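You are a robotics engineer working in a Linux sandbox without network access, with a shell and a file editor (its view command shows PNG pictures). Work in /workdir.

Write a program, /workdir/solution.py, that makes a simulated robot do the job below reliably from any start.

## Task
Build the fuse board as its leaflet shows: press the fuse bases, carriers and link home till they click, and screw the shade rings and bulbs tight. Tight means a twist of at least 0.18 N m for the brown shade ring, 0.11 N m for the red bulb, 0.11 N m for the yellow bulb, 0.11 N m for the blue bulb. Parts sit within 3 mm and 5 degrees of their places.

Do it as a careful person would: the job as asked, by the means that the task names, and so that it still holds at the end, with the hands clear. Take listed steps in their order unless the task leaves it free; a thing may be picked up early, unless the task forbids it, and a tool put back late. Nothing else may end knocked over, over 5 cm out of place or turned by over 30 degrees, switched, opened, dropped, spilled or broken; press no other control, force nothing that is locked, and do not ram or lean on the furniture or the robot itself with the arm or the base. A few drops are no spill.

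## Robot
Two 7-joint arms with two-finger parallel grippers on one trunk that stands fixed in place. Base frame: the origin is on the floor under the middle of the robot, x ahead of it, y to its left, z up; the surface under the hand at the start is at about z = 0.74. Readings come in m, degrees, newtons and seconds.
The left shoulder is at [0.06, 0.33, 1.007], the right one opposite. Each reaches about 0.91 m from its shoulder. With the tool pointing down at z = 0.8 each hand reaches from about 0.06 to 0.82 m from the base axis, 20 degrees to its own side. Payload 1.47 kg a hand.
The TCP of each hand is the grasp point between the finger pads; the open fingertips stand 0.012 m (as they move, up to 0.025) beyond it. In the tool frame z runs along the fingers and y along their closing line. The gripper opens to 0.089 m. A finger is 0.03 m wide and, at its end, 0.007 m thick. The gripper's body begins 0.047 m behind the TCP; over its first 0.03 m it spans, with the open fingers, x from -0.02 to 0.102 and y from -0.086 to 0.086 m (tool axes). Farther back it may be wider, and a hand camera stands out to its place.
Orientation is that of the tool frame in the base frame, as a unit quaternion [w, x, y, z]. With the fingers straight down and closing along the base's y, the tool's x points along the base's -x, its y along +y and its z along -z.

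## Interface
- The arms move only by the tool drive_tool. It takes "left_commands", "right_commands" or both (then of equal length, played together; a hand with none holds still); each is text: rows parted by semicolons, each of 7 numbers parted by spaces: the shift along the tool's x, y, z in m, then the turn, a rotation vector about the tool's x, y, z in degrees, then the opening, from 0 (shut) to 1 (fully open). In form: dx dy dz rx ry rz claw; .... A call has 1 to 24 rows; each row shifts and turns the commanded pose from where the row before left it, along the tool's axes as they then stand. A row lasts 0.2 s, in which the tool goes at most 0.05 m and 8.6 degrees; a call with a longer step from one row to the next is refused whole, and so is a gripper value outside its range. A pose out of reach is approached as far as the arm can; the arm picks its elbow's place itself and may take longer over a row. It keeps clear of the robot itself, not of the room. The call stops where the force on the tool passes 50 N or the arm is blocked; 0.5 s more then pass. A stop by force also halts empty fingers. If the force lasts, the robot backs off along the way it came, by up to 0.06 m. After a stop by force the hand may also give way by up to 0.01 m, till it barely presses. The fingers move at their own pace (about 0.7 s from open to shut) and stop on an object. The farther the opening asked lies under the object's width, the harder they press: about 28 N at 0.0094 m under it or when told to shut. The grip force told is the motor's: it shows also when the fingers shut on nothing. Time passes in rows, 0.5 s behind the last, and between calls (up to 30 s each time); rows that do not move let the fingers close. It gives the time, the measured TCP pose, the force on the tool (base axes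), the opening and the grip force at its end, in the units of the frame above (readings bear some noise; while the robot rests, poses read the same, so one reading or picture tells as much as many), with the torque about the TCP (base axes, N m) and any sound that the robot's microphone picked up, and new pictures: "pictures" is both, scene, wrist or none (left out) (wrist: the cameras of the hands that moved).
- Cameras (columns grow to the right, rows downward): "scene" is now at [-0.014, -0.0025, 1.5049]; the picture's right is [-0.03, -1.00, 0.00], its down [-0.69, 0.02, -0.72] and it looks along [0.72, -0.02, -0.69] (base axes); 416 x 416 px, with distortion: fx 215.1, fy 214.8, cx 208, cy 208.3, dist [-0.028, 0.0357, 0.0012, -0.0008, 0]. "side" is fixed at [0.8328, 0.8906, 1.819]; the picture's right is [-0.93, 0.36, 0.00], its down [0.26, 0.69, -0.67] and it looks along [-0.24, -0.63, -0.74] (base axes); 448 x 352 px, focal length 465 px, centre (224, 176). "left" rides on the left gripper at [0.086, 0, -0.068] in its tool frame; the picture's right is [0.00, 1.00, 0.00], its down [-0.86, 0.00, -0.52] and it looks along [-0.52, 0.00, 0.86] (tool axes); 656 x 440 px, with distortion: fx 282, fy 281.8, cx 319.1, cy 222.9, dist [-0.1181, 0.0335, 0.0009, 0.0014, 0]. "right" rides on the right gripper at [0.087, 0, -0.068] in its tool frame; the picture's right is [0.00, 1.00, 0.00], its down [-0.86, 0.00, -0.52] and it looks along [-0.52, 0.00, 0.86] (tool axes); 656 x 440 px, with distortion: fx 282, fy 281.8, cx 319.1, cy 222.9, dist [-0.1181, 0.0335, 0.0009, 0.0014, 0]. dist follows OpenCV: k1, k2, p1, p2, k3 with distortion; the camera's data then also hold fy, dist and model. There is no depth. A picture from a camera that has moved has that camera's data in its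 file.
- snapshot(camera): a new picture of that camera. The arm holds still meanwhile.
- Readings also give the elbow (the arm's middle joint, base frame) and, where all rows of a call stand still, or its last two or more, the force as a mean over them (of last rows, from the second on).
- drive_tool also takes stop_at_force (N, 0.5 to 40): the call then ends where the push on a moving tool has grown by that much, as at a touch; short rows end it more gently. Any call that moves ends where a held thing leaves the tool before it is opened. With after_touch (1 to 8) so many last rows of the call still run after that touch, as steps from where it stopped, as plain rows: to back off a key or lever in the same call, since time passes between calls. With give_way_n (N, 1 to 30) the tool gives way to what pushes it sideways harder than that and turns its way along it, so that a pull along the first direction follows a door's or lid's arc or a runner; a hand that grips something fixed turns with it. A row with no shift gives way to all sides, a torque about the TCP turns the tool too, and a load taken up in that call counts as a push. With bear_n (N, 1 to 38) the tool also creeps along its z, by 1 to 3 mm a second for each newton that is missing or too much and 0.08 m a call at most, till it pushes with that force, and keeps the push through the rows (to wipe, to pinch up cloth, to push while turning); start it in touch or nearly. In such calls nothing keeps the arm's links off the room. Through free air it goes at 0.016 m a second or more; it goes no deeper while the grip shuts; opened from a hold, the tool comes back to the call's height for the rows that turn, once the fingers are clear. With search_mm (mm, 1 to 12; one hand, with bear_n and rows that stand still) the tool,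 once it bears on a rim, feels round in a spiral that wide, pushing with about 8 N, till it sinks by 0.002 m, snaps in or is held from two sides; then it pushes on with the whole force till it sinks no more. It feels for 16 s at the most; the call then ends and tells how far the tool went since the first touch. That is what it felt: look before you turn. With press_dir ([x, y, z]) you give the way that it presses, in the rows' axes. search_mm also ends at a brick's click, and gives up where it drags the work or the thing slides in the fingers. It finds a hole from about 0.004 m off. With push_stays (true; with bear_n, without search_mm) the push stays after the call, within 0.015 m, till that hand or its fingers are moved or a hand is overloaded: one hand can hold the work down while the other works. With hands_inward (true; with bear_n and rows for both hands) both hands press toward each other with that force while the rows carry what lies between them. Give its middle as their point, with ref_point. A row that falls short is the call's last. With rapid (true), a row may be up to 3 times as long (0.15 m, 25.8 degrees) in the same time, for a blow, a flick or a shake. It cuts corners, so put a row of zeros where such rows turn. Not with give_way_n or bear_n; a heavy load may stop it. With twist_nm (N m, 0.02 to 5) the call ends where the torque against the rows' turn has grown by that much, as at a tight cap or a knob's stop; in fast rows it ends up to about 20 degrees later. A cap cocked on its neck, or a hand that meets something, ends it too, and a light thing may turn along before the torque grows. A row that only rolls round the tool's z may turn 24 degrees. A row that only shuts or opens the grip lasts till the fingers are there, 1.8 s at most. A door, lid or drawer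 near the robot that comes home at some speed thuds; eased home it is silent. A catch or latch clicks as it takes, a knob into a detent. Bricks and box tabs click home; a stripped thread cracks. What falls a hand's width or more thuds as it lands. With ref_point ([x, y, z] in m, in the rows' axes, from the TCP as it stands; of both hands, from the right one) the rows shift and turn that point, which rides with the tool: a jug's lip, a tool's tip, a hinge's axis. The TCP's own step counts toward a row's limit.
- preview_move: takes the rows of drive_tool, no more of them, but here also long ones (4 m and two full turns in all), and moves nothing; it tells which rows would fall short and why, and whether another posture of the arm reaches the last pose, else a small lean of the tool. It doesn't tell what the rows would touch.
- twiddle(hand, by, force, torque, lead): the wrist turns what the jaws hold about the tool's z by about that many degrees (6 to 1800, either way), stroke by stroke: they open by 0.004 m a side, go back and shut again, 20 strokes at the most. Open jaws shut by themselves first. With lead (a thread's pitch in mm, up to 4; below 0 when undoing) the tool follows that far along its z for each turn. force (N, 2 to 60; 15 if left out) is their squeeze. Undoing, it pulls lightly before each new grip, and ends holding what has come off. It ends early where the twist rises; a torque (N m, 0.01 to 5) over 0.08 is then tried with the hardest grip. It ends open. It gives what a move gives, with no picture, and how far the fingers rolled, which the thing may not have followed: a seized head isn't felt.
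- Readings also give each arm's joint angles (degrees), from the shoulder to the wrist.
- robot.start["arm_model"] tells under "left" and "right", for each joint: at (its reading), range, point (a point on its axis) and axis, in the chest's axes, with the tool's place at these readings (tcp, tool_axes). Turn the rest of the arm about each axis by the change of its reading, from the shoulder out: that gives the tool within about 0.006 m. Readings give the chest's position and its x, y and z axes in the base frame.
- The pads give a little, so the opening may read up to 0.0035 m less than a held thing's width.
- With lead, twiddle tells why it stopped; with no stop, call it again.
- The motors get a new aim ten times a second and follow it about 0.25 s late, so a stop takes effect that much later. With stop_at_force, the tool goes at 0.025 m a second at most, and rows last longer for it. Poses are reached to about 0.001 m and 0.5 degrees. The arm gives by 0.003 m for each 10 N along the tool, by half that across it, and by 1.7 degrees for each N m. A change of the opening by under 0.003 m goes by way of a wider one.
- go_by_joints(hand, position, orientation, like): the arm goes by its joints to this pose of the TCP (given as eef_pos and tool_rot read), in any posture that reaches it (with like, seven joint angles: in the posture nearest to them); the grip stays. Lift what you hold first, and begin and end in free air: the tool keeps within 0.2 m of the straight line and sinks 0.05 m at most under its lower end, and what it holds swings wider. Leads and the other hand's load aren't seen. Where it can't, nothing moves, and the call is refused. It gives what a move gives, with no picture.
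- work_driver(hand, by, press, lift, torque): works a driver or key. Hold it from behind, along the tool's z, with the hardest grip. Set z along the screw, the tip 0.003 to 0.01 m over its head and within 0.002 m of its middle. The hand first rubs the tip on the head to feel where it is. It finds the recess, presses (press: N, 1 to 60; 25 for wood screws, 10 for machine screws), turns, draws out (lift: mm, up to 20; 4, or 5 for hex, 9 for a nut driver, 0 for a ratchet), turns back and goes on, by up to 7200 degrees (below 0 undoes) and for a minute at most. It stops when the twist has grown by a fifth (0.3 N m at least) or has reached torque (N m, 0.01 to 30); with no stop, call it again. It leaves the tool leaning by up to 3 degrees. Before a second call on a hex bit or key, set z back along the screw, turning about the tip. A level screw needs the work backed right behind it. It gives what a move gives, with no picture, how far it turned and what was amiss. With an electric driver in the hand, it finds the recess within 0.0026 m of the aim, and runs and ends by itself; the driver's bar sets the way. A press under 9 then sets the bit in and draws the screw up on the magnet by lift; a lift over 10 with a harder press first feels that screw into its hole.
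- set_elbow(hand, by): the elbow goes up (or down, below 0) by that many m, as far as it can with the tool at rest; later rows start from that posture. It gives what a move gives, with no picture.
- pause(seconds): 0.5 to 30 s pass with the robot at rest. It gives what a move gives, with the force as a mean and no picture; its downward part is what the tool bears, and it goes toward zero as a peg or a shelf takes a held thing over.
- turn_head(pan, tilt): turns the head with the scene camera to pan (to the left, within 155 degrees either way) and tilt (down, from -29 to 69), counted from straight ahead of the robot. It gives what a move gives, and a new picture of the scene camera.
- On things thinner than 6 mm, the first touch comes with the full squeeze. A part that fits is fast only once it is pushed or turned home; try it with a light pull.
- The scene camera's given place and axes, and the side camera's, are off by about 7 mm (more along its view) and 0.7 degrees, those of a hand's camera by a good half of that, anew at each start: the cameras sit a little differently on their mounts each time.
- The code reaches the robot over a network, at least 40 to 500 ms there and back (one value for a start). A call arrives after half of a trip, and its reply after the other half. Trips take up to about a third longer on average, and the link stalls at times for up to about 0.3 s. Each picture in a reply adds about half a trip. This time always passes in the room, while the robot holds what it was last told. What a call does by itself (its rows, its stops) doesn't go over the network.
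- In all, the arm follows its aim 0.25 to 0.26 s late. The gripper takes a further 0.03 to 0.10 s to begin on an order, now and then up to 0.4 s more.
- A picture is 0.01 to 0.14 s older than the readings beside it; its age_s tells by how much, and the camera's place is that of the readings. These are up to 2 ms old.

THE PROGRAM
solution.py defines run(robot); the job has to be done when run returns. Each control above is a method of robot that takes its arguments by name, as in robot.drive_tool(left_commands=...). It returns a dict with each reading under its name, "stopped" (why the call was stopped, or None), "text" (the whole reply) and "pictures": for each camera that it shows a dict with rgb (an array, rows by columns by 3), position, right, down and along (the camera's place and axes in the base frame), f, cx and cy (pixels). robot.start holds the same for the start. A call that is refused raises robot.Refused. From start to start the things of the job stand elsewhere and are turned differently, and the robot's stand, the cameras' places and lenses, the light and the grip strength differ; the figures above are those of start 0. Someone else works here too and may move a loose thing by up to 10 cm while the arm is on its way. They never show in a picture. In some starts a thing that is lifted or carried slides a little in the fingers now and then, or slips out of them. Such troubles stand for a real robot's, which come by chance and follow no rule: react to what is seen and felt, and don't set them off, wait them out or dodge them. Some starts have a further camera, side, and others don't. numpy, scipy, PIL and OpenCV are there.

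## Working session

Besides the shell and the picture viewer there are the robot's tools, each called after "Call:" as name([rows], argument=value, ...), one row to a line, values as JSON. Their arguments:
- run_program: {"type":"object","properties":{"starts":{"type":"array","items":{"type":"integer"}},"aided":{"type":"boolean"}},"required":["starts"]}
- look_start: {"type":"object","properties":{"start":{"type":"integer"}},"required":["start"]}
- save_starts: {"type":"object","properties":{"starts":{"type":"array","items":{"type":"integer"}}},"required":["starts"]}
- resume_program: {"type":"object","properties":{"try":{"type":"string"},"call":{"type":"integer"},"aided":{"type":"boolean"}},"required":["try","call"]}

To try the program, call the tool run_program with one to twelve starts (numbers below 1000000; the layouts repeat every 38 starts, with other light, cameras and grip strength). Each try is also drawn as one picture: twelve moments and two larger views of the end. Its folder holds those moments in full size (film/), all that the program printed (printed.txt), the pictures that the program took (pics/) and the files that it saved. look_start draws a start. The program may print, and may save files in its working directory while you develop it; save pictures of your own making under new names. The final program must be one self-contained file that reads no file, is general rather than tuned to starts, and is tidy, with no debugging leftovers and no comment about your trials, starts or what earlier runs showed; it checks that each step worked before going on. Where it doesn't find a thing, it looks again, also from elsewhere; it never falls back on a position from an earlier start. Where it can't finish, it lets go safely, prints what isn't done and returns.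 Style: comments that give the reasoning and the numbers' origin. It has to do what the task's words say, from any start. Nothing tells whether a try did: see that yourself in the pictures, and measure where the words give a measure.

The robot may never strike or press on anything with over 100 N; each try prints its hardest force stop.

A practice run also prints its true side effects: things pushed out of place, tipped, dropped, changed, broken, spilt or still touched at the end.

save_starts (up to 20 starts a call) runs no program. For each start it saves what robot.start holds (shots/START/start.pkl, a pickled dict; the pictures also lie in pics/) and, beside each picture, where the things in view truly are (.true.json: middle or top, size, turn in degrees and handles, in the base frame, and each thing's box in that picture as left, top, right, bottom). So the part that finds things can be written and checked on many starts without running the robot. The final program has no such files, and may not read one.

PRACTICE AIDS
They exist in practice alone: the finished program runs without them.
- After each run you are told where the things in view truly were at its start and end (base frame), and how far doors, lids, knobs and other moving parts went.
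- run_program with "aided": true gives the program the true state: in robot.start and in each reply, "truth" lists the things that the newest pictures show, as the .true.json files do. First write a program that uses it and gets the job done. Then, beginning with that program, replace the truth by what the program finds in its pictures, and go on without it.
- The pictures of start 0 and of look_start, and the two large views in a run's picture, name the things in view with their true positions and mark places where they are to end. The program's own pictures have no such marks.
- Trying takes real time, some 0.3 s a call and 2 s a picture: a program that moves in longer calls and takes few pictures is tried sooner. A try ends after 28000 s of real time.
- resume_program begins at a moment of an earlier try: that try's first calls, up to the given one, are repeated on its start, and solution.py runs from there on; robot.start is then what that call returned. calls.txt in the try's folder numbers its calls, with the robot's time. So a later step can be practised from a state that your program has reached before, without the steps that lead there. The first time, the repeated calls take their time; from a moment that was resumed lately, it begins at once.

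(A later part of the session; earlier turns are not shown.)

```bash
cd /workdir && cat src/m8_job.py
```

```text
# ---------------------------------------------------------------- the job

WHOLE_BENCH = -350, 250, -530, 425, -45, 55  # the box, in the board's frame, that the arms can clear
# Spots in the board's frame for each hand's camera, so close that every place shows in several pictures.
SURVEY = {'left': [(-170, 20), (-170, 180), (-170, 340), (-30, 380), (-30, 220), (110, 360), (110, 210), (110, 50)],
          'right': [(-210, -80), (-210, -250), (-190, -410), (-60, -250), (-50, -420), (100, -420), (100, -270),
                    (110, -110)]}
WIDE_FIT = 12, 9, 6, 4, 3, 2  # pixels, narrowing from what a rough guess of the board is off
PATIENCE = 40  # steps allowed for a stage, which takes 3 to 10 if nothing goes wrong
OVER_TWIST = 0.25  # N m beyond the twist asked: a running thread takes up to 0.2, and readings are off by 0.05


class Job:
    def __init__(self, robot):
        self.robot, self.reading = robot, robot.start
        self.arms = [Arm(self, 'left'), Arm(self, 'right')]
        self.kinds, self.parts, self.leads, self.board = kit(), [], [], None
        self.patience, self.daring = PATIENCE, 0.0
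        self.catches, self.clicked = 0, False  # how many catches hold, and whether one has just been heard to take
        self.angles = itertools.cycle([(0, 0, 280), (-100, 0, 220), (-30, 90, 220), (-30, -90, 220)])

    def call(self, name, **arguments):
        reply = getattr(self.robot, name)(**arguments)
        if 'left_eef_pos' in reply:
            self.reading = reply
        for sound in re.findall('snap|pop', ' '.join(re.findall('heard:.*', reply['text']))):
            self.hear(sound)
        return reply

    def hear(self, sound):
        """Counts the catches. A pop does not tell which one has let go, so all their parts count as loose
        until the count is right again. Those nearest to the working hand, the lower one, are pressed first."""
        self.clicked = sound == 'snap'
        self.catches += 1 if self.clicked else -1
        if not self.clicked:
            hand = min((origin(arm.pose) for arm in self.arms), key=lambda place: place[2])
            self.parts = sorted(self.parts, key=lambda part: length(origin(part.pose) - hand))
            for part in self.with_catch():
                part.fast = False

    def with_catch(self):
        """The parts on the board that a catch has to hold."""
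        return [part for part in self.parts if part.home is not None and part.kind.stage <= CARRIER]

    def other(self, arm):
        return self.arms[1 - self.arms.index(arm)]

    def on_board(self, *point):
        return moved(self.board, np.array([point], float))[0]

    def terrain(self, *without):
        return Terrain(self.board, [part for part in self.parts if part not in without], self.daring)

    def bench(self):
        """The terrain without the loose parts."""
        return Terrain(self.board, [part for part in self.parts if part.home is not None])

    def missing(self):
        return [kind for kind in self.kinds for _ in kind.homes[sum(part.kind is kind for part in self.parts):]]

    def free_homes(self, kind):
        return [home for home in kind.homes if not any(part.home is home for part in self.parts)]

    def undone(self, stage=BULB):
        """The names of the parts that are not fast yet, up to a stage."""
        return [kind.name for kind in self.kinds if kind.stage <= stage
                for _ in kind.homes[sum(part.kind is kind and part.fast for part in self.parts):]]

    # ------------------------------------------------------------ looking

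    def calibrate(self, scene):
        """Finds the board, and both hand cameras' mounts, from pictures taken with the wrist turned all round.
        The head's picture gives the first guess; it is searched over all that both arms can reach at the
        board's height, 42 mm over the table."""
        self.board = shift(origin(spot_board(View(scene), np.array([620, 0, 740 - TABLE_TOP]), 220, 4)[1]))
        for arm in self.arms:
            arm.mount = CAMERA
            arm.tuck()
        views = []
        for arm, side in zip(self.arms, (1, -1)):
            self.other(arm).park(self.terrain())
            for (x, y), wrist in (((-70, 0), 120), ((0, 90), 40), ((40, 10), -40), ((-60, -60), -120)):
                spot = self.on_board(-15, 20 * side, 0)
                views.append(arm.look(spot, np.array([x, y * side, 225]), self.terrain(), wrist))
                if len(views) == 1:
                    self.board = spot_board(views[0], origin(self.board), 60, 2)[1]
            self.board, share = fit_board(views, self.board, WIDE_FIT, self.terrain(), self.arms[:len(views) // 4])
        if share < 0.6:
            raise Trouble('the board was not found')
        return views

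    def look_at(self, arm, spots, offsets):
        terrain, views = self.terrain(), []
        self.other(arm).park(terrain)
        for spot, offset in itertools.product(spots, offsets):
            try:
                views.append(arm.look(spot, np.array(offset), terrain))
            except Trouble as trouble:
                print(f'One picture left out: {trouble}')
        return views

    def follow_board(self, views, arms=()):
        """The board shifts by a millimetre or so within its stops whenever something is pressed into it."""
        board, share = fit_board(views, self.board, (5, 3, 2, 2), self.terrain(), arms)
        if views and share < 0.4:  # it has been pushed farther; a true fit scores 0.5 and more, a false one 0.1
            nearest = min(views, key=lambda view: length(origin(view.camera - self.board)))
            board, share = fit_board(views, spot_board(nearest, origin(self.board), 80, 2)[1], WIDE_FIT, self.terrain())
        self.note('board', share, origin(inv(self.board) @ board), turn_of(inv(self.board) @ board)[2])
        if share >= 0.4:
            self.board = board
        for part in self.parts:
            if part.home is not None:
                part.pose = self.board @ part.home

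    def lose(self, part):
        self.parts.remove(part)
        self.leads.append(part)

    def take_stock(self, views, box):
        """Checks the loose parts in a box of the board's frame against new pictures, and seeks the missing."""
        bench = self.bench()
        for view in views:
            view.classify(bench)
        for part in list(self.parts):
            place = origin(inv(self.board) @ part.pose)
            loose_here = part.home is None and np.all((place > box[0::2]) & (place < box[1::2]))
            if loose_here and len(good_views(views, part.kind.shape, part.pose, bench)) > 1:
                if examine(part.kind, part.pose, views, bench).quality < 0.75 * part.quality:
                    self.note('gone', part.kind.name)
                    self.lose(part)
        for part in search(self.missing(), views, box, bench, self.parts, self.leads):
            self.note('found', part.kind.name, part.quality, origin(part.pose), lean(part.pose))
            self.parts.append(part)
            rise = 5 if part.kind.stage <= CARRIER else part.kind.thread + 1.5  # pressing or screwing does the rest
            for home in self.free_homes(part.kind):
                if sits_over(part.kind, inv(self.board) @ part.pose, home, rise):
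                    part.home, part.pose, part.fast = home, self.board @ home, part.kind.stage == DOME

    def survey(self, views=()):
        """Looks over the whole bench, from another angle each time, and adds a second round if need be.
        The first survey sees the board from far apart, which settles the cameras' roll."""
        views, uncalibrated = list(views), self.arms if views else ()
        for _ in range(2):
            self.patience -= 3
            offset = next(self.angles)
            for arm in self.arms[::-1]:
                views += self.look_at(arm, [self.on_board(x, y, MAT_TOP) for x, y in SURVEY[arm.name]], [offset])
            self.follow_board(views, uncalibrated)
            self.take_stock(views, np.array(WHOLE_BENCH))
            for lead in {lead.kind: lead for lead in self.leads}.values():
                if lead.kind in self.missing():
                    self.seek_near(lead)
            if not self.missing():
                return

    def seek_near(self, lead):
        """Looks closely, from four sides, at a place and as far round it as someone may have moved a part."""
        x, y, _ = origin(inv(self.board) @ lead.pose)
        spot = self.on_board(x, y, MAT_TOP)
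        arm = min(self.arms, key=lambda arm: length(arm.chain.shoulder - spot))
        views = self.look_at(arm, [spot], [(-90, 0, 260), (0, 90, 260), (40, 0, 270), (0, -90, 260)])
        if lead in self.parts:
            self.lose(lead)
        self.take_stock(views, np.array([x - 160, x + 160, y - 160, y + 160, -45, 100]))  # 100 mm and a part's size

    def look_again(self, part):
        """Seeks a part near its last place, and then everywhere."""
        self.seek_near(part)
        if part.kind in self.missing():
            self.survey()
        for found in self.parts:
            found.unmoved |= found.kind is part.kind and max(difference(part.kind, found.pose, part.pose)) < 3

    def confirm(self, part, view):
        """Checks in a close picture that a part still lies where it did, and refines its place.
        Edges decide, as the glossy parts mirror their surroundings when they are seen at a slant."""
        swing = 0 if part.kind.shape.round and lean(part.pose) < 10 else 10
        reach, spreads = (9, 9, 0, 0, 0, swing), (2, 2, 0.2, 0.4, 0.4, 2)
        pose, score = relocate(part.kind.shape, part.pose, view, self.terrain(part), reach, spreads)
        self.note('confirm', score, difference(part.kind, pose, part.pose))
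        if score > 0.4:  # a part scores 0.5 and more, its empty place under 0.3
            part.pose = pose
        elif not part.unmoved:
            raise Trouble(f'the {part.kind.name} is not where it was')

    def measure_grip(self, arm, terrain):
        """Finds how the part sits in the hand. It can only have slid along the pads or turned on them,
        except that a bulb's ball may sit any way. The fingers hide much of it, the black link most of all,
        so a slide needs strong evidence until the part has missed its place."""
        kind, view, expected, axes = arm.part.kind, arm.picture(), arm.pose @ inv(arm.hold), arm.pose[:3, :3]
        spreads = (0.6, 0.4, 0.6, 1.5, 1.5, 1.5) if kind.stage == BULB else (0.6, 0.1, 0.6, 0.1, 1.2, 0.1)
        margin = 0.03 if arm.missed else 0.22 if (kind.stage, kind.shape.colour) == (CARRIER, DARK) else 0.12
        pose, score = relocate(kind.shape, expected, view, terrain, (12, 0, 12, 0, 21, 0), spreads, axes, margin)
        self.note('grip', score, (origin(pose) - origin(expected)) @ axes, turn_of(pose @ inv(expected)) @ axes)
        if score > 0.3:
            arm.grip['tool'] = inv(pose) @ arm.pose

    def inspect(self, arm, part):
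        """Follows the board, and checks in the same picture that a part without a click sits at the right
        height, within the task's 3 mm."""
        view = arm.look(origin(part.pose) * (1, 0.7, 1), np.array([-130, 0, 190]), self.terrain())
        self.follow_board([view])
        if part.kind.stage >= DOME:
            reach, spreads = (0, 0, 24, 0, 0, 0), (0.1, 0.1, 2, 0.5, 0.5, 0.5)
            pose, score = relocate(part.kind.shape, part.pose, view, self.terrain(part), reach, spreads)
            self.note('seat', score, origin(pose) - origin(part.pose), lean(pose))
            if score < 0.3 or length(origin(pose - part.pose)) > 2.8:
                part.home, part.fast, part.doubtful = None, False, True
                raise Trouble(f'the {part.kind.name} does not look seated')

    # ------------------------------------------------------------ handling

    def pick(self, move):
        """Comes in with the fingers as far open as there is room for, and checks the part's place before
        and the fingers' gap after the grip."""
        arm, part, width, terrain = move.arm, move.part, move.grip['width'][0], self.terrain()
        self.note('move', part.kind.name, arm.name, width, 180 - lean(part.pose @ move.approach), 180 - lean(move.grip['tool'][0]), move.home is None, move.cost, self.daring)
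        openings = np.minimum(width + np.array([SPARE, 10, 13, 16]), FULL_GAP)
        roomy = terrain.finger_room(part.pose @ move.approach, np.minimum(openings + 3, FULL_GAP)) > 0
        opening = openings[roomy].max(initial=openings[0])
        self.other(arm).park(terrain)
        arm.set_gap(opening)
        arm.go(part.pose @ move.approach @ shift(-BACK * Z), terrain)
        part.doubtful = True
        self.confirm(part, arm.picture())
        tool = part.pose @ move.approach
        arm.slide(tool @ shift((10 - BACK) * Z))
        if not arm.slide(tool, 4, stop_at_force=6):
            arm.set_gap(width - SQUEEZE)
            self.note('gap', arm.gap - width)
            if -PADS_GIVE < arm.gap - width < 2.5:
                arm.part, arm.grip, arm.missed, part.doubtful = part, move.grip, False, False
                if not arm.slide(shift(LIFT * Z) @ tool, 5, stop_at_force=10):
                    return
                arm.part, part.doubtful = None, True
        arm.shunned.append(tool)
        arm.set_gap(opening)
        arm.back_off()
        raise Trouble(f'the fingers did not get hold of the {part.kind.name}')

    def bring(self, move):
        """Carries the held part over its target, and returns the tool's pose there. The part
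        may slide in the fingers on the way, so its place in the hand is measured on arrival."""
        arm, kind, terrain = move.arm, move.part.kind, self.terrain(move.part)
        for _ in range(3):  # after a slide it is brought over the target anew, and measured again
            if move.home is None:
                target, rise = move.target, LIFT
                costs = grip_costs([arm], kind, arm.grip, target, rise, terrain)[0, 0]
            else:
                target, rise = shift(kind.thread * Z) @ move.target, kind.entry - kind.thread + HOVER
                costs = home_costs([arm], kind, arm.grip, move.target, terrain)[0, 0]
            if np.isinf(costs).all():
                raise Trouble(f'the {kind.name} has slid too far in the fingers')
            turned, before = target @ kind.symmetry[np.argmin(costs)], arm.hold.copy()
            arm.go(shift(rise * Z) @ turned @ before, terrain)
            self.measure_grip(arm, terrain)
            distance, angle = difference(kind, inv(arm.hold), inv(before))
            if distance < 2.5 and angle < 4:  # so little is made up for on the way down
                return turned @ arm.hold
        arm.shunned.append(turned @ arm.hold)
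        raise Trouble(f'the {kind.name} keeps sliding in the fingers')

    def set_down(self, move):
        """Lowers the part till it touches. Unless it then rests as planned, it has to be looked at again."""
        arm, part, tool = move.arm, move.part, self.bring(move)
        if not arm.slide(shift(5 * Z) @ tool, 4, stop_at_force=4):
            arm.lower(25, 0.6, 2.5)
        self.note('down', origin(arm.pose) - origin(tool))
        steady = abs(lean(part.kind.stances) - lean(move.target)).min() < 3
        part.pose, part.doubtful = move.target, not steady or length(origin(arm.pose - tool)) > 4
        arm.let_go()

    def insert(self, move):
        """Lowers the part into its place, feeling for the hole where it meets a rim. Then it is pressed
        till it clicks, or its thread is started. It comes down with 2 to 4 N, the least that stands out
        from the readings' noise, so that a rim does not shift it in the fingers."""
        arm, part, kind, tool = move.arm, move.part, move.part.kind, self.bring(move)
        depth, snaps, self.clicked = kind.entry - kind.thread, kind.stage <= CARRIER, False

        def within(height):
            return -4 < (arm.pose - tool)[2, 3] < height

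        if not arm.slide(shift((depth + 2.5) * Z) @ tool, 3, stop_at_force=4):
            arm.lower(depth + 15, 0.8, 3 if snaps else 2)
        self.note('lowered', origin(arm.pose) - origin(tool), arm.read('wrist_force'))
        if not (self.clicked or within(depth - 2 if snaps else 3)):
            arm.feel_for_hole(12 if snaps else 4)
            self.note('searched', origin(arm.pose) - origin(tool), self.clicked)
        if snaps and within(depth - 2):
            arm.press()
        # From 16 mm a dome is round its tube, and sinks home when it is let go.
        seated = self.clicked if snaps else within(4 if kind.thread else 16)
        if not seated:
            arm.shunned.append(tool)
            arm.missed = True
            if not arm.slide(shift((depth + HOVER) * Z) @ tool, 2, stop_at_force=15):  # if it sticks, it stays there
                raise Trouble(f'the {kind.name} did not go in')
        if kind.thread:
            self.start_thread(arm, origin(move.target))
        part.home, part.pose, part.fast = move.home, move.target, seated if snaps else not kind.thread
        arm.let_go()
        if part.fast:
            self.inspect(arm, part)
            print(f'{kind.name}: {"clicked" if snaps else "seated"}')

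    def press_home(self, part):
        """Presses with shut fingers on a part that is in its place, but has not clicked or has come loose."""
        terrain = self.terrain()
        top = origin(part.pose) - terrain.above(origin(part.pose)[None], 2)[0] * Z
        arm, tool = plan_press(self.arms, part, top + 8 * Z, terrain)
        self.other(arm).park(terrain)
        arm.set_gap(0)
        arm.go(tool, terrain)
        self.clicked, part.fast = False, True  # unless a pop is heard, or it stays too high
        arm.lower(20, 0.8, 3)
        arm.press()
        seated = self.clicked or abs(arm.pose[2, 3] - tool[2, 3] + 8) < 2  # no click, if it was home already
        self.note('press_home', part.kind.name, self.clicked, origin(arm.pose - tool), self.catches)
        if not seated:
            part.home, part.fast, part.doubtful = None, False, True
        arm.back_off()
        if not seated:
            raise Trouble(f'the {part.kind.name} could not be pressed home')
        print(f'{part.kind.name}: {"clicked when pressed again" if self.clicked else "was home already"}')

    def secure(self, part):
        """Makes fast a part that is in its place. None needs pressing once every catch has been heard to hold."""
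        if part.kind.thread:
            self.screw(part)
        elif self.catches != len(self.with_catch()):
            self.press_home(part)
        else:
            for each in self.with_catch():
                each.fast = True

    # ------------------------------------------------------------ screwing

    def stroke(self, arm, poses):
        """Turns the gripped part through poses 7.5 degrees apart, following the thread down (the leads
        are 2 and 4 mm). True if the twist rose by more than a running thread makes it."""
        drop = np.arange(1, len(poses) + 1)[:, None] * 7.5 * 3 / 360 * Z
        return arm.drive(list(shift(-drop) @ poses), twist_nm=0.15)

    def start_thread(self, arm, centre):
        """Turns the part with the grip that brought it, as far as there is room: 30 to 120 degrees."""
        terrain = self.terrain(arm.part)
        poses = turn_about(centre, Z, -7.5 * np.arange(1, 17)) @ arm.pose
        free = np.isfinite(arm.postures(poses, terrain)[1]) & (terrain.palm_room(poses) > 0)
        free &= terrain.finger_room(poses, arm.grip['width'][0] + SPARE) > 0
        self.stroke(arm, poses[:max(np.argmin(np.r_[free, False]), 4)])

    def tighten(self, arm, centre, goal):
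        """Turns on in small steps while the part resists with less than the goal, and returns the last
        twist about the part's own axis. The arm gives 1.7 degrees a N m, so a step adds under 0.9 N m."""
        for _ in range(12):
            arm.slide(turn_about(centre, Z, -1.5) @ arm.commanded)
            lever = (origin(arm.pose) - centre) / 1000
            twist = (arm.read('torque') + np.cross(lever, arm.read('wrist_force')))[2]
            self.note('twist', twist)
            if twist > goal:
                break
        return twist

    def screw(self, part):
        """Turns the part stroke by stroke until it is tight, and checks that it has gone all the way down."""
        kind, centre = part.kind, origin(part.pose)
        width, goal = kind.grips['width'][0], kind.twist + OVER_TWIST
        arm, poses = plan_strokes(self.arms, part, self.terrain(part))
        self.note('strokes', arm.name, len(poses), 180 - lean(poses[0]))
        terrain = self.terrain()
        self.other(arm).park(terrain)
        arm.set_gap(width + 12)
        arm.go(poses[0] @ shift(-BACK * Z), terrain)
        amiss, turned, twist = arm.slide(poses[0], 4, stop_at_force=8), 0.0, 0.0
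        while not (amiss or part.fast):
            arm.set_gap(width - SQUEEZE)
            amiss = abs(arm.gap - width) > PADS_GIVE + 0.5 or turned > 1800  # a whole thread takes under 1200 degrees
            if not amiss and self.stroke(arm, poses[1:]):
                twist = self.tighten(arm, centre, goal)
                part.fast = twist > goal
            done = np.argmin(length(turn_of(inv(arm.pose) @ poses)))
            turned += max(7.5 * done, 45)
            arm.set_gap(width + 12)
            if not (amiss or part.fast):
                arm.drive(poses[:max(done, 1)][::-1])
        self.note('turned', turned, arm.gap)
        arm.back_off()
        if amiss:
            part.home, part.doubtful = None, True
            arm.shunned.append(poses[0])
            raise Trouble(f'the {kind.name} did not get tight')
        self.inspect(arm, part)
        print(f'{kind.name}: tight at {twist:.2f} N m')

    # ------------------------------------------------------------ order of work

    def choose(self, stage, loose):
        """The next move of a stage: in the leaflet's order, with as few set-downs as can be.
        Parts that have fallen on the board go first, then those nearest to it."""
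        def rank(part):
            return part.pose[2, 3] < self.board[2, 3], length(origin(part.pose - self.board))

        for kind in [kind for kind in self.kinds if kind.stage == stage]:
            parts = sorted([part for part in loose if part.kind is kind], key=rank)
            for home, limit, part in itertools.product(self.free_homes(kind), (SET_DOWN, np.inf), parts):
                move = plan_move(self.arms, part, self.board, home, self.terrain(part), limit)
                if move:
                    return move

    def clear_away(self, part):
        """A move that takes a part to a free spot."""
        return plan_move(self.arms, part, self.board, None, self.terrain(part))

    def make_room(self, stage, loose):
        """A move that takes away the nearest neighbour of a part that the fingers cannot get at."""
        pairs = [(length(origin(part.pose - other.pose)), other) for part in loose if part.kind.stage == stage
                 for other in loose if other is not part]
        for distance, other in sorted(pairs, key=lambda pair: pair[0]):
            move = distance < 110 and self.clear_away(other)  # a farther one is beyond the hand's body
            if move:
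                return move

    def deliver(self, move):
        return self.set_down(move) if move.home is None else self.insert(move)

    def advance(self, stage):
        """Does the next thing that a stage needs."""
        for arm in self.arms:
            if arm.part:
                arm.part.pose = arm.pose @ inv(arm.hold)
                move = self.choose(stage, [arm.part]) or self.clear_away(arm.part)
                self.note('replan', move and move.home is None, move and move.cost)
                return self.deliver(move) if move else arm.put_away()
        for part in self.parts:
            if part.doubtful:
                return self.look_again(part)
        for part in self.parts:
            if part.home is not None and not part.fast:
                return self.secure(part)
        loose = [part for part in self.parts if part.home is None]
        for daring in (0.0, 1.5, 3.0):  # the approach stops at a touch, so a tight spot may be tried
            self.daring = daring
            move = self.choose(stage, loose) or (daring and self.make_room(stage, loose))
            if move:
                self.pick(move)
                return self.deliver(move)
        for part in loose:  # none can be handled, so they may not lie as they were thought to
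            if part.kind.stage == stage:
                self.lose(part)
        self.survey()

    def find_things(self):
        scene = self.robot.start['pictures']['scene']
        for tilt in (45, 55, 35):
            try:
                return self.survey(self.calibrate(scene))
            except Trouble as trouble:
                print(f'Looking again: {trouble}')
                scene = self.call('turn_head', pan=0, tilt=tilt)['pictures']['scene']
        raise Trouble('the board was not found')

    def build(self):
        self.find_things()
        for stage, name in enumerate(STAGES):
            self.patience = PATIENCE
            while self.undone(stage):
                self.patience -= 1
                if self.patience < 0:
                    raise Trouble(f'no way was found to finish the {name}')
                try:
                    self.advance(stage)
                except (Trouble, self.robot.Refused) as trouble:
                    print(f'Trying again: {trouble}')

    def withdraw(self):
        """Sets down what is still held, and takes both hands clear."""
        for arm in sorted(self.arms, key=lambda arm: arm.part is None):
            try:
                if arm.part:
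                    arm.put_away()
                arm.park(self.terrain())
            except (Trouble, self.robot.Refused) as trouble:
                print(f'The {arm.name} arm stays where it is: {trouble}')


def run(robot):
    job = Job(robot)
    try:
        job.build()
    except Exception as error:  # whatever the cause, the hands still have to let go safely
        print(f'Giving up: {error}')
    job.withdraw()
    undone = job.undone() + ['a catch that was not heard to take'] * (len(job.with_catch()) - job.catches)
    print(f'Not done: {", ".join(undone)}' if undone else f'The fuse board is built; {job.catches} catches hold.')
```

```bash
cd /workdir && cat src/m6*.py
```

```text
# ---------------------------------------------------------------- moving an arm

PARKED = 146, 33, -157, 100, 11, 112  # joint angles: the hand high before its shoulder, clear of the other's work


class Arm:
    """One arm with its hand and camera: readings, straight moves, and checked travel by the joints."""

    def __init__(self, job, name):
        self.job, self.name, self.mount = job, name, CAMERA
        self.chain = Chain(job.reading['arm_model'][name], np.array(job.reading['chest position']))
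        self.table_colour = TABLE_COLOUR
        self.opening = self.gap  # the gap last asked for
        self.aim = None  # the pose last asked for, while the arm is known to follow it
        self.shunned = []  # tool poses at which something went wrong
        self.trail = []  # the last postures that it went through, which offer a way back
        self.part, self.grip = None, None  # what it holds, and how: a GRIP array of one
        self.missed = False  # whether that part has missed its place since it was picked

    def read(self, key):
        return np.array(self.job.reading[f'{self.name}_{key}'], float)

    @property
    def pose(self):
        pose = shift(1000 * self.read('eef_pos'))
        pose[:3, :3] = Rotation.from_quat(np.roll(self.read('tool_rot'), -1)).as_matrix()
        return pose

    @property
    def gap(self):
        return 1000 * float(self.read('finger_gap'))

    @property
    def joints(self):
        return self.read('joint angles')

    @property
    def hold(self):
        """The tool's pose in the frame of the part that it holds."""
        return self.grip['tool'][0]

    @property
    def commanded(self):
        """Every move ends some 0.4 mm off at random. Counting rows from the aim keeps that from adding up."""
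        return self.pose if self.aim is None else self.aim

    def order(self, name, **arguments):
        """A call that moves the arm, and after which what it holds has to be still there."""
        reply = self.job.call(name, **arguments)
        self.aim = None
        slipped = 'left the tool' in (reply['stopped'] or '')
        if self.part and (slipped or self.gap < self.grip['width'][0] - PADS_GIVE - 1):
            part, self.part = self.part, None
            part.pose, part.doubtful = self.pose @ inv(self.hold), True
            self.set_gap(self.grip['width'][0] + SPARE)  # so that it is not dragged along if it hangs by a corner
            if name == 'drive_tool':
                self.back_off()
            raise Trouble(f'the {part.kind.name} slipped out of the fingers')
        return reply

    def drive(self, poses, step=25.0, **options):
        """Runs straight from pose to pose, in rows of at most `step` mm and 8 degrees. True if it was stopped."""
        rows, claw = [], min(self.opening / FULL_GAP, 1)
        for start, end in zip([self.commanded, *poses], poses):
            way, angles = origin(end) - origin(start), turn_of(inv(start) @ end)
            shares = np.linspace(0, 1, int(max(length(way) / step, length(angles) / 8)) + 2)[:, None]
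            path = shift(shares * way) @ start @ turn(shares * angles)
            for row in inv(path[:-1]) @ path[1:]:
                rows.append(' '.join(f'{value:.6f}' for value in (*origin(row) / 1000, *turn_of(row), claw)))
        for first in range(0, len(rows), 24):  # a call takes 24 rows at most
            commands = {f'{self.name}_commands': ';'.join(rows[first:first + 24])}
            if self.order('drive_tool', **commands, **options)['stopped']:
                return True
        give = 2.2 + 0.3 * length(self.read('wrist_force'))  # the arm yields by up to 0.3 mm a newton
        if 'bear_n' not in options and length(origin(self.pose - poses[-1])) < give:
            self.aim = poses[-1]
        return False

    def slide(self, target, step=25.0, **options):
        return self.drive([target], step, **options)

    def lower(self, depth, step, force):
        """Goes straight down till it meets that force; the stop takes the push off again. True if it did.
        A stop comes a row or so late, and the arm pushes 3 N for each mm, so `step` sets the overshoot."""
        return self.slide(shift(-depth * Z) @ self.commanded, step, stop_at_force=force)

    def feel_for_hole(self, force):
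        """Bears straight down and feels round in a spiral, a little wider than the pictures can be off."""
        self.drive([self.commanded] * 2, bear_n=force, press_dir=(-self.pose[2, :3]).tolist(), search_mm=3)

    def press(self):
        """Pushes till a catch clicks. The bases take about 7 N, the carriers' clips up to 15."""
        for force in (18, 30):
            if not self.job.clicked:
                self.lower(35, 2, force)
                self.job.note('pressed', force, origin(self.pose), self.job.clicked, self.read('wrist_force'))

    def set_gap(self, opening):
        """Moves the fingers alone. The arm's aim stays what it was, whatever load they take up."""
        known, self.opening = self.aim, max(opening, 0)
        self.slide(self.commanded)
        self.aim = known

    def back_off(self):
        self.slide(self.commanded @ shift(-BACK * Z), 12)

    def let_go(self):
        self.part = None
        self.set_gap(self.grip['width'][0] + SPARE)
        self.back_off()

    def put_away(self):
        """The last resort with a part in the hand: straight down till it touches, and open."""
        self.part.doubtful = True
        self.lower(250, 3, 4)
        self.let_go()

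    def load_points(self):
        """Points on the hand and on what it holds, in the tool frame."""
        points = [finger_points(self.gap), PALM]
        return np.vstack(points + ([moved(inv(self.hold), self.part.kind.shape.sparse)] if self.part else []))

    def bodies(self, joints):
        """Middles of balls, about 60 mm in radius, that cover the arm and its hand."""
        tools, housings = self.chain.forward(joints)
        return np.concatenate([housings, moved(tools, np.outer((-40, -110, -180), Z))], -2)

    def obstacle(self, joints):
        """The same with the column that the arm stands on."""
        return np.vstack([self.bodies(joints), self.chain.shoulder - np.outer((0, 100, 200), Z)])

    def postures(self, tools, terrain):
        """Joint angles and strain for tool poses; the strain is inf where the arm's links would touch."""
        joints, strain = self.chain.solve(tools)
        fine = np.isfinite(strain)
        bodies, parked = self.bodies(joints[fine]), self.job.other(self).obstacle(np.r_[PARKED, 0])
        apart = length(bodies[:, :, None] - parked).min((1, 2))
        clear = (terrain.arm_room(bodies[:, :-3]) > 0) & (apart > 160)  # two balls, and 40 mm between them
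        strain[fine] += np.where(clear, 0, np.inf)
        for tool in self.shunned:  # within 12 mm and 18 degrees, where the trace of the turn is 2.9
            alike = np.einsum('nij,ij->n', tools[:, :3, :3], tool[:3, :3]) > 2.9
            strain += 2 * (alike & (length(origin(tools - tool)) < 12))
        return joints, strain

    def leg_is_clear(self, start, end, terrain, points, termini):
        """`termini` tells for both of its ends whether the route begins or ends there. Those may be
        tight spots, so within 80 mm of them it is enough that the room gets no less."""
        count = int(abs(end - start).max() / 6 + abs(end - start)[:4].max()) + 3
        tools, housings = self.chain.forward(np.linspace(start, end, count))
        points, other = moved(tools, points), self.job.other(self).obstacle(self.job.other(self).joints)
        hand, links = (length(own[:, :, None] - other).min((1, 2)) for own in (points[:, ::4], housings))
        # The robot ends a leg some degrees off the posture asked for, so between the ends the hand strays from this
        # path: by up to 0.15 mm for each degree of the swing, and 20 mm at most. The margins cover the first 3 mm.
        stray = np.clip(0.15 * abs(end - start).max() - 3, 0, 17) * (1 - np.linspace(-1, 1, count) ** 2)
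        ways = np.vstack([-Z, grid((-0.7, 0.7), (-0.7, 0.7), [-0.7])])
        points = np.concatenate([points + stray[:, None, None] * way for way in ways], 1)
        rooms = np.array([terrain.travel_room(points), terrain.above(points, 2).min(1) - 3, terrain.arm_room(housings),
                          hand - 95, links - 125])  # the other arm's balls, and a margin or this arm's own
        least = np.zeros_like(rooms)
        for at in itertools.compress((0, -1), termini):
            least = np.minimum(least, (rooms[:, [at]] - 1) * (length(origin(tools - tools[at])) < 80))
        return np.all(rooms >= least)

    def stopovers(self, tool, terrain):
        """Postures, each with a cost, in which the arm is pitched up about its shoulder from a tool pose (which lifts
        the hand even at the end of its reach), and maybe also swung to its own side, away from the other arm."""
        shoulder, (ups, swings) = self.chain.shoulder, grid((1, 3, 6, 10, 16, 25, 40), (0, 30)).T
        pitched = turn_about(shoulder, unit(np.cross(origin(tool) - shoulder, Z)), ups) @ tool
        joints, strain = self.postures(turn_about(shoulder, Z, self.chain.outward * swings) @ pitched, terrain)
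        return [(ups[i] + swings[i] + 1, joints[i]) for i in np.flatnonzero(np.isfinite(strain))]

    def travel(self, target, joints, terrain, lifts=2):
        """Goes by the joints, on the cheapest clear route through stopovers (Dijkstra's method).
        That is a low route, so that a part that slips does not fall far."""
        costs, stops = zip((0, self.joints), (0, joints), (90, np.r_[PARKED, joints[6]]),
                           *[(60, stop) for stop in self.trail],
                           *self.stopovers(self.pose, terrain), *self.stopovers(target, terrain))
        points, routes, reached = self.load_points(), [(toll, [0, i]) for i, toll in enumerate(costs)], {0}
        heapq.heapify(routes)
        while routes:
            cost, route = heapq.heappop(routes)
            start, end = route[-2:]
            termini = start == 0, end == 1
            if end in reached or not self.leg_is_clear(stops[start], stops[end], terrain, points, termini):
                continue
            if end == 1:
                for index in route[1:-1]:
                    self.leg(stops[index])
                return self.leg(joints, target)
            reached.add(end)
            for index, toll in enumerate(costs):
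                heapq.heappush(routes, (cost + toll, route + [index]))
        hemmed_in = terrain.travel_room(moved(self.pose, points)) < 0
        if lifts and hemmed_in and not self.slide(shift(25 * Z) @ self.commanded, 5, stop_at_force=8):
            return self.travel(target, joints, terrain, lifts - 1)
        self.shunned.append(target)
        raise Trouble(f'no clear way for the {self.name} arm')

    def go(self, target, terrain):
        """A short way is a straight move; a longer one goes by the joints."""
        change = inv(self.pose) @ target
        if length(origin(change)) < 25 and length(turn_of(change)) < 20:
            return self.slide(target)
        joints, strain = self.postures(target[None], terrain)
        if np.isinf(strain[0]):
            raise Trouble(f'out of the {self.name} arm\'s reach')
        self.travel(target, joints[0], terrain)

    def leg(self, joints, target=None, splits=3):
        """One move by the joints. The robot refuses a swing that dips or strays far, so that goes in halves.
        An eighth of it is short enough to be driven in a straight line, if the robot still refuses."""
        tools = self.chain.forward(np.linspace(self.joints, joints, 9))[0]
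        way, target = origin(tools), tools[-1] if target is None else target
        stray, stopped = length(way - np.linspace(way[0], way[-1], 9)).max(), None
        dip = way[[0, -1], 2].min() - way[:, 2].min()
        if not splits or (stray < 120 and dip < 30):  # well within the robot's limits of 200 and 50
            try:
                stopped = bool(self.order('go_by_joints', hand=self.name, position=(origin(target) / 1000).tolist(),
                                          orientation=quaternion(target), like=joints.tolist())['stopped'])
            except self.job.robot.Refused:
                stopped = None if splits else self.slide(target, stop_at_force=10)
        if stopped is None:
            self.leg((self.joints + joints) / 2, splits=splits - 1)
            return self.leg(joints, target, splits - 1)
        if stopped or length(origin(self.pose - target)) > 8:
            self.shunned.append(target)
            raise Trouble(f'the {self.name} arm did not get through')
        self.aim, self.trail = target, self.trail[-9:] + [joints]

    def tuck(self):
        """Parks the arm from any first posture. The hand stays high while the upper arm is nearly upright."""
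        first = self.joints[0]
        for posture in ((first, 0, 15 - first, 100, 0, 80), (PARKED[0], 12, -140, 100, 0, 85), PARKED):
            self.leg(np.r_[posture, self.joints[6]])

    def picture(self):
        self.job.call('pause', seconds=0.5)  # a picture is up to 0.14 s old, so the arm has to be at rest
        return View(self.job.call('snapshot', camera=self.name)['pictures'][self.name], self)

    def look(self, spot, offset, terrain, wrist=None):
        """A picture of a spot from about `offset` away, with the last joint near `wrist` if that is given.
        The spot comes 12 degrees off the camera's axis, on the side that the fingers leave free."""
        homeward = unit((self.chain.shoulder - spot - offset) * (1, 1, 0))
        pulls, rolls = grid(np.arange(0, 241, 30), np.arange(0, 360, 15)).T
        eyes = spot + offset + pulls[:, None] * homeward
        sight = unit(spot - eyes)
        aimed = turn(unit(np.cross(Z, sight + 1e-4 * X)), np.degrees(np.arccos(sight[:, 2])))
        tools = shift(eyes) @ aimed @ turn(Z, rolls) @ turn(X, -12) @ inv(self.mount)
        joints, cost = self.postures(tools, terrain)  # an eye that is out of reach is pulled toward the shoulder
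        cost += pulls / 30 + abs(joints - self.joints)[:, :6].max(1) / 60
        cost += abs(joints[:, 6] - (self.joints[6] if wrist is None else wrist)) / 60
        cost[terrain.travel_room(moved(tools, self.load_points())) < 10] = np.inf
        best = np.argmin(cost)
        if np.isinf(cost[best]):
            raise Trouble('no place to look from')
        self.travel(tools[best], joints[best], terrain)
        return self.picture()

    def park(self, terrain):
        joints = np.r_[PARKED, self.joints[6]]
        if abs(joints - self.joints).max() > 15:
            self.travel(self.chain.forward(joints)[0], joints, terrain)
```

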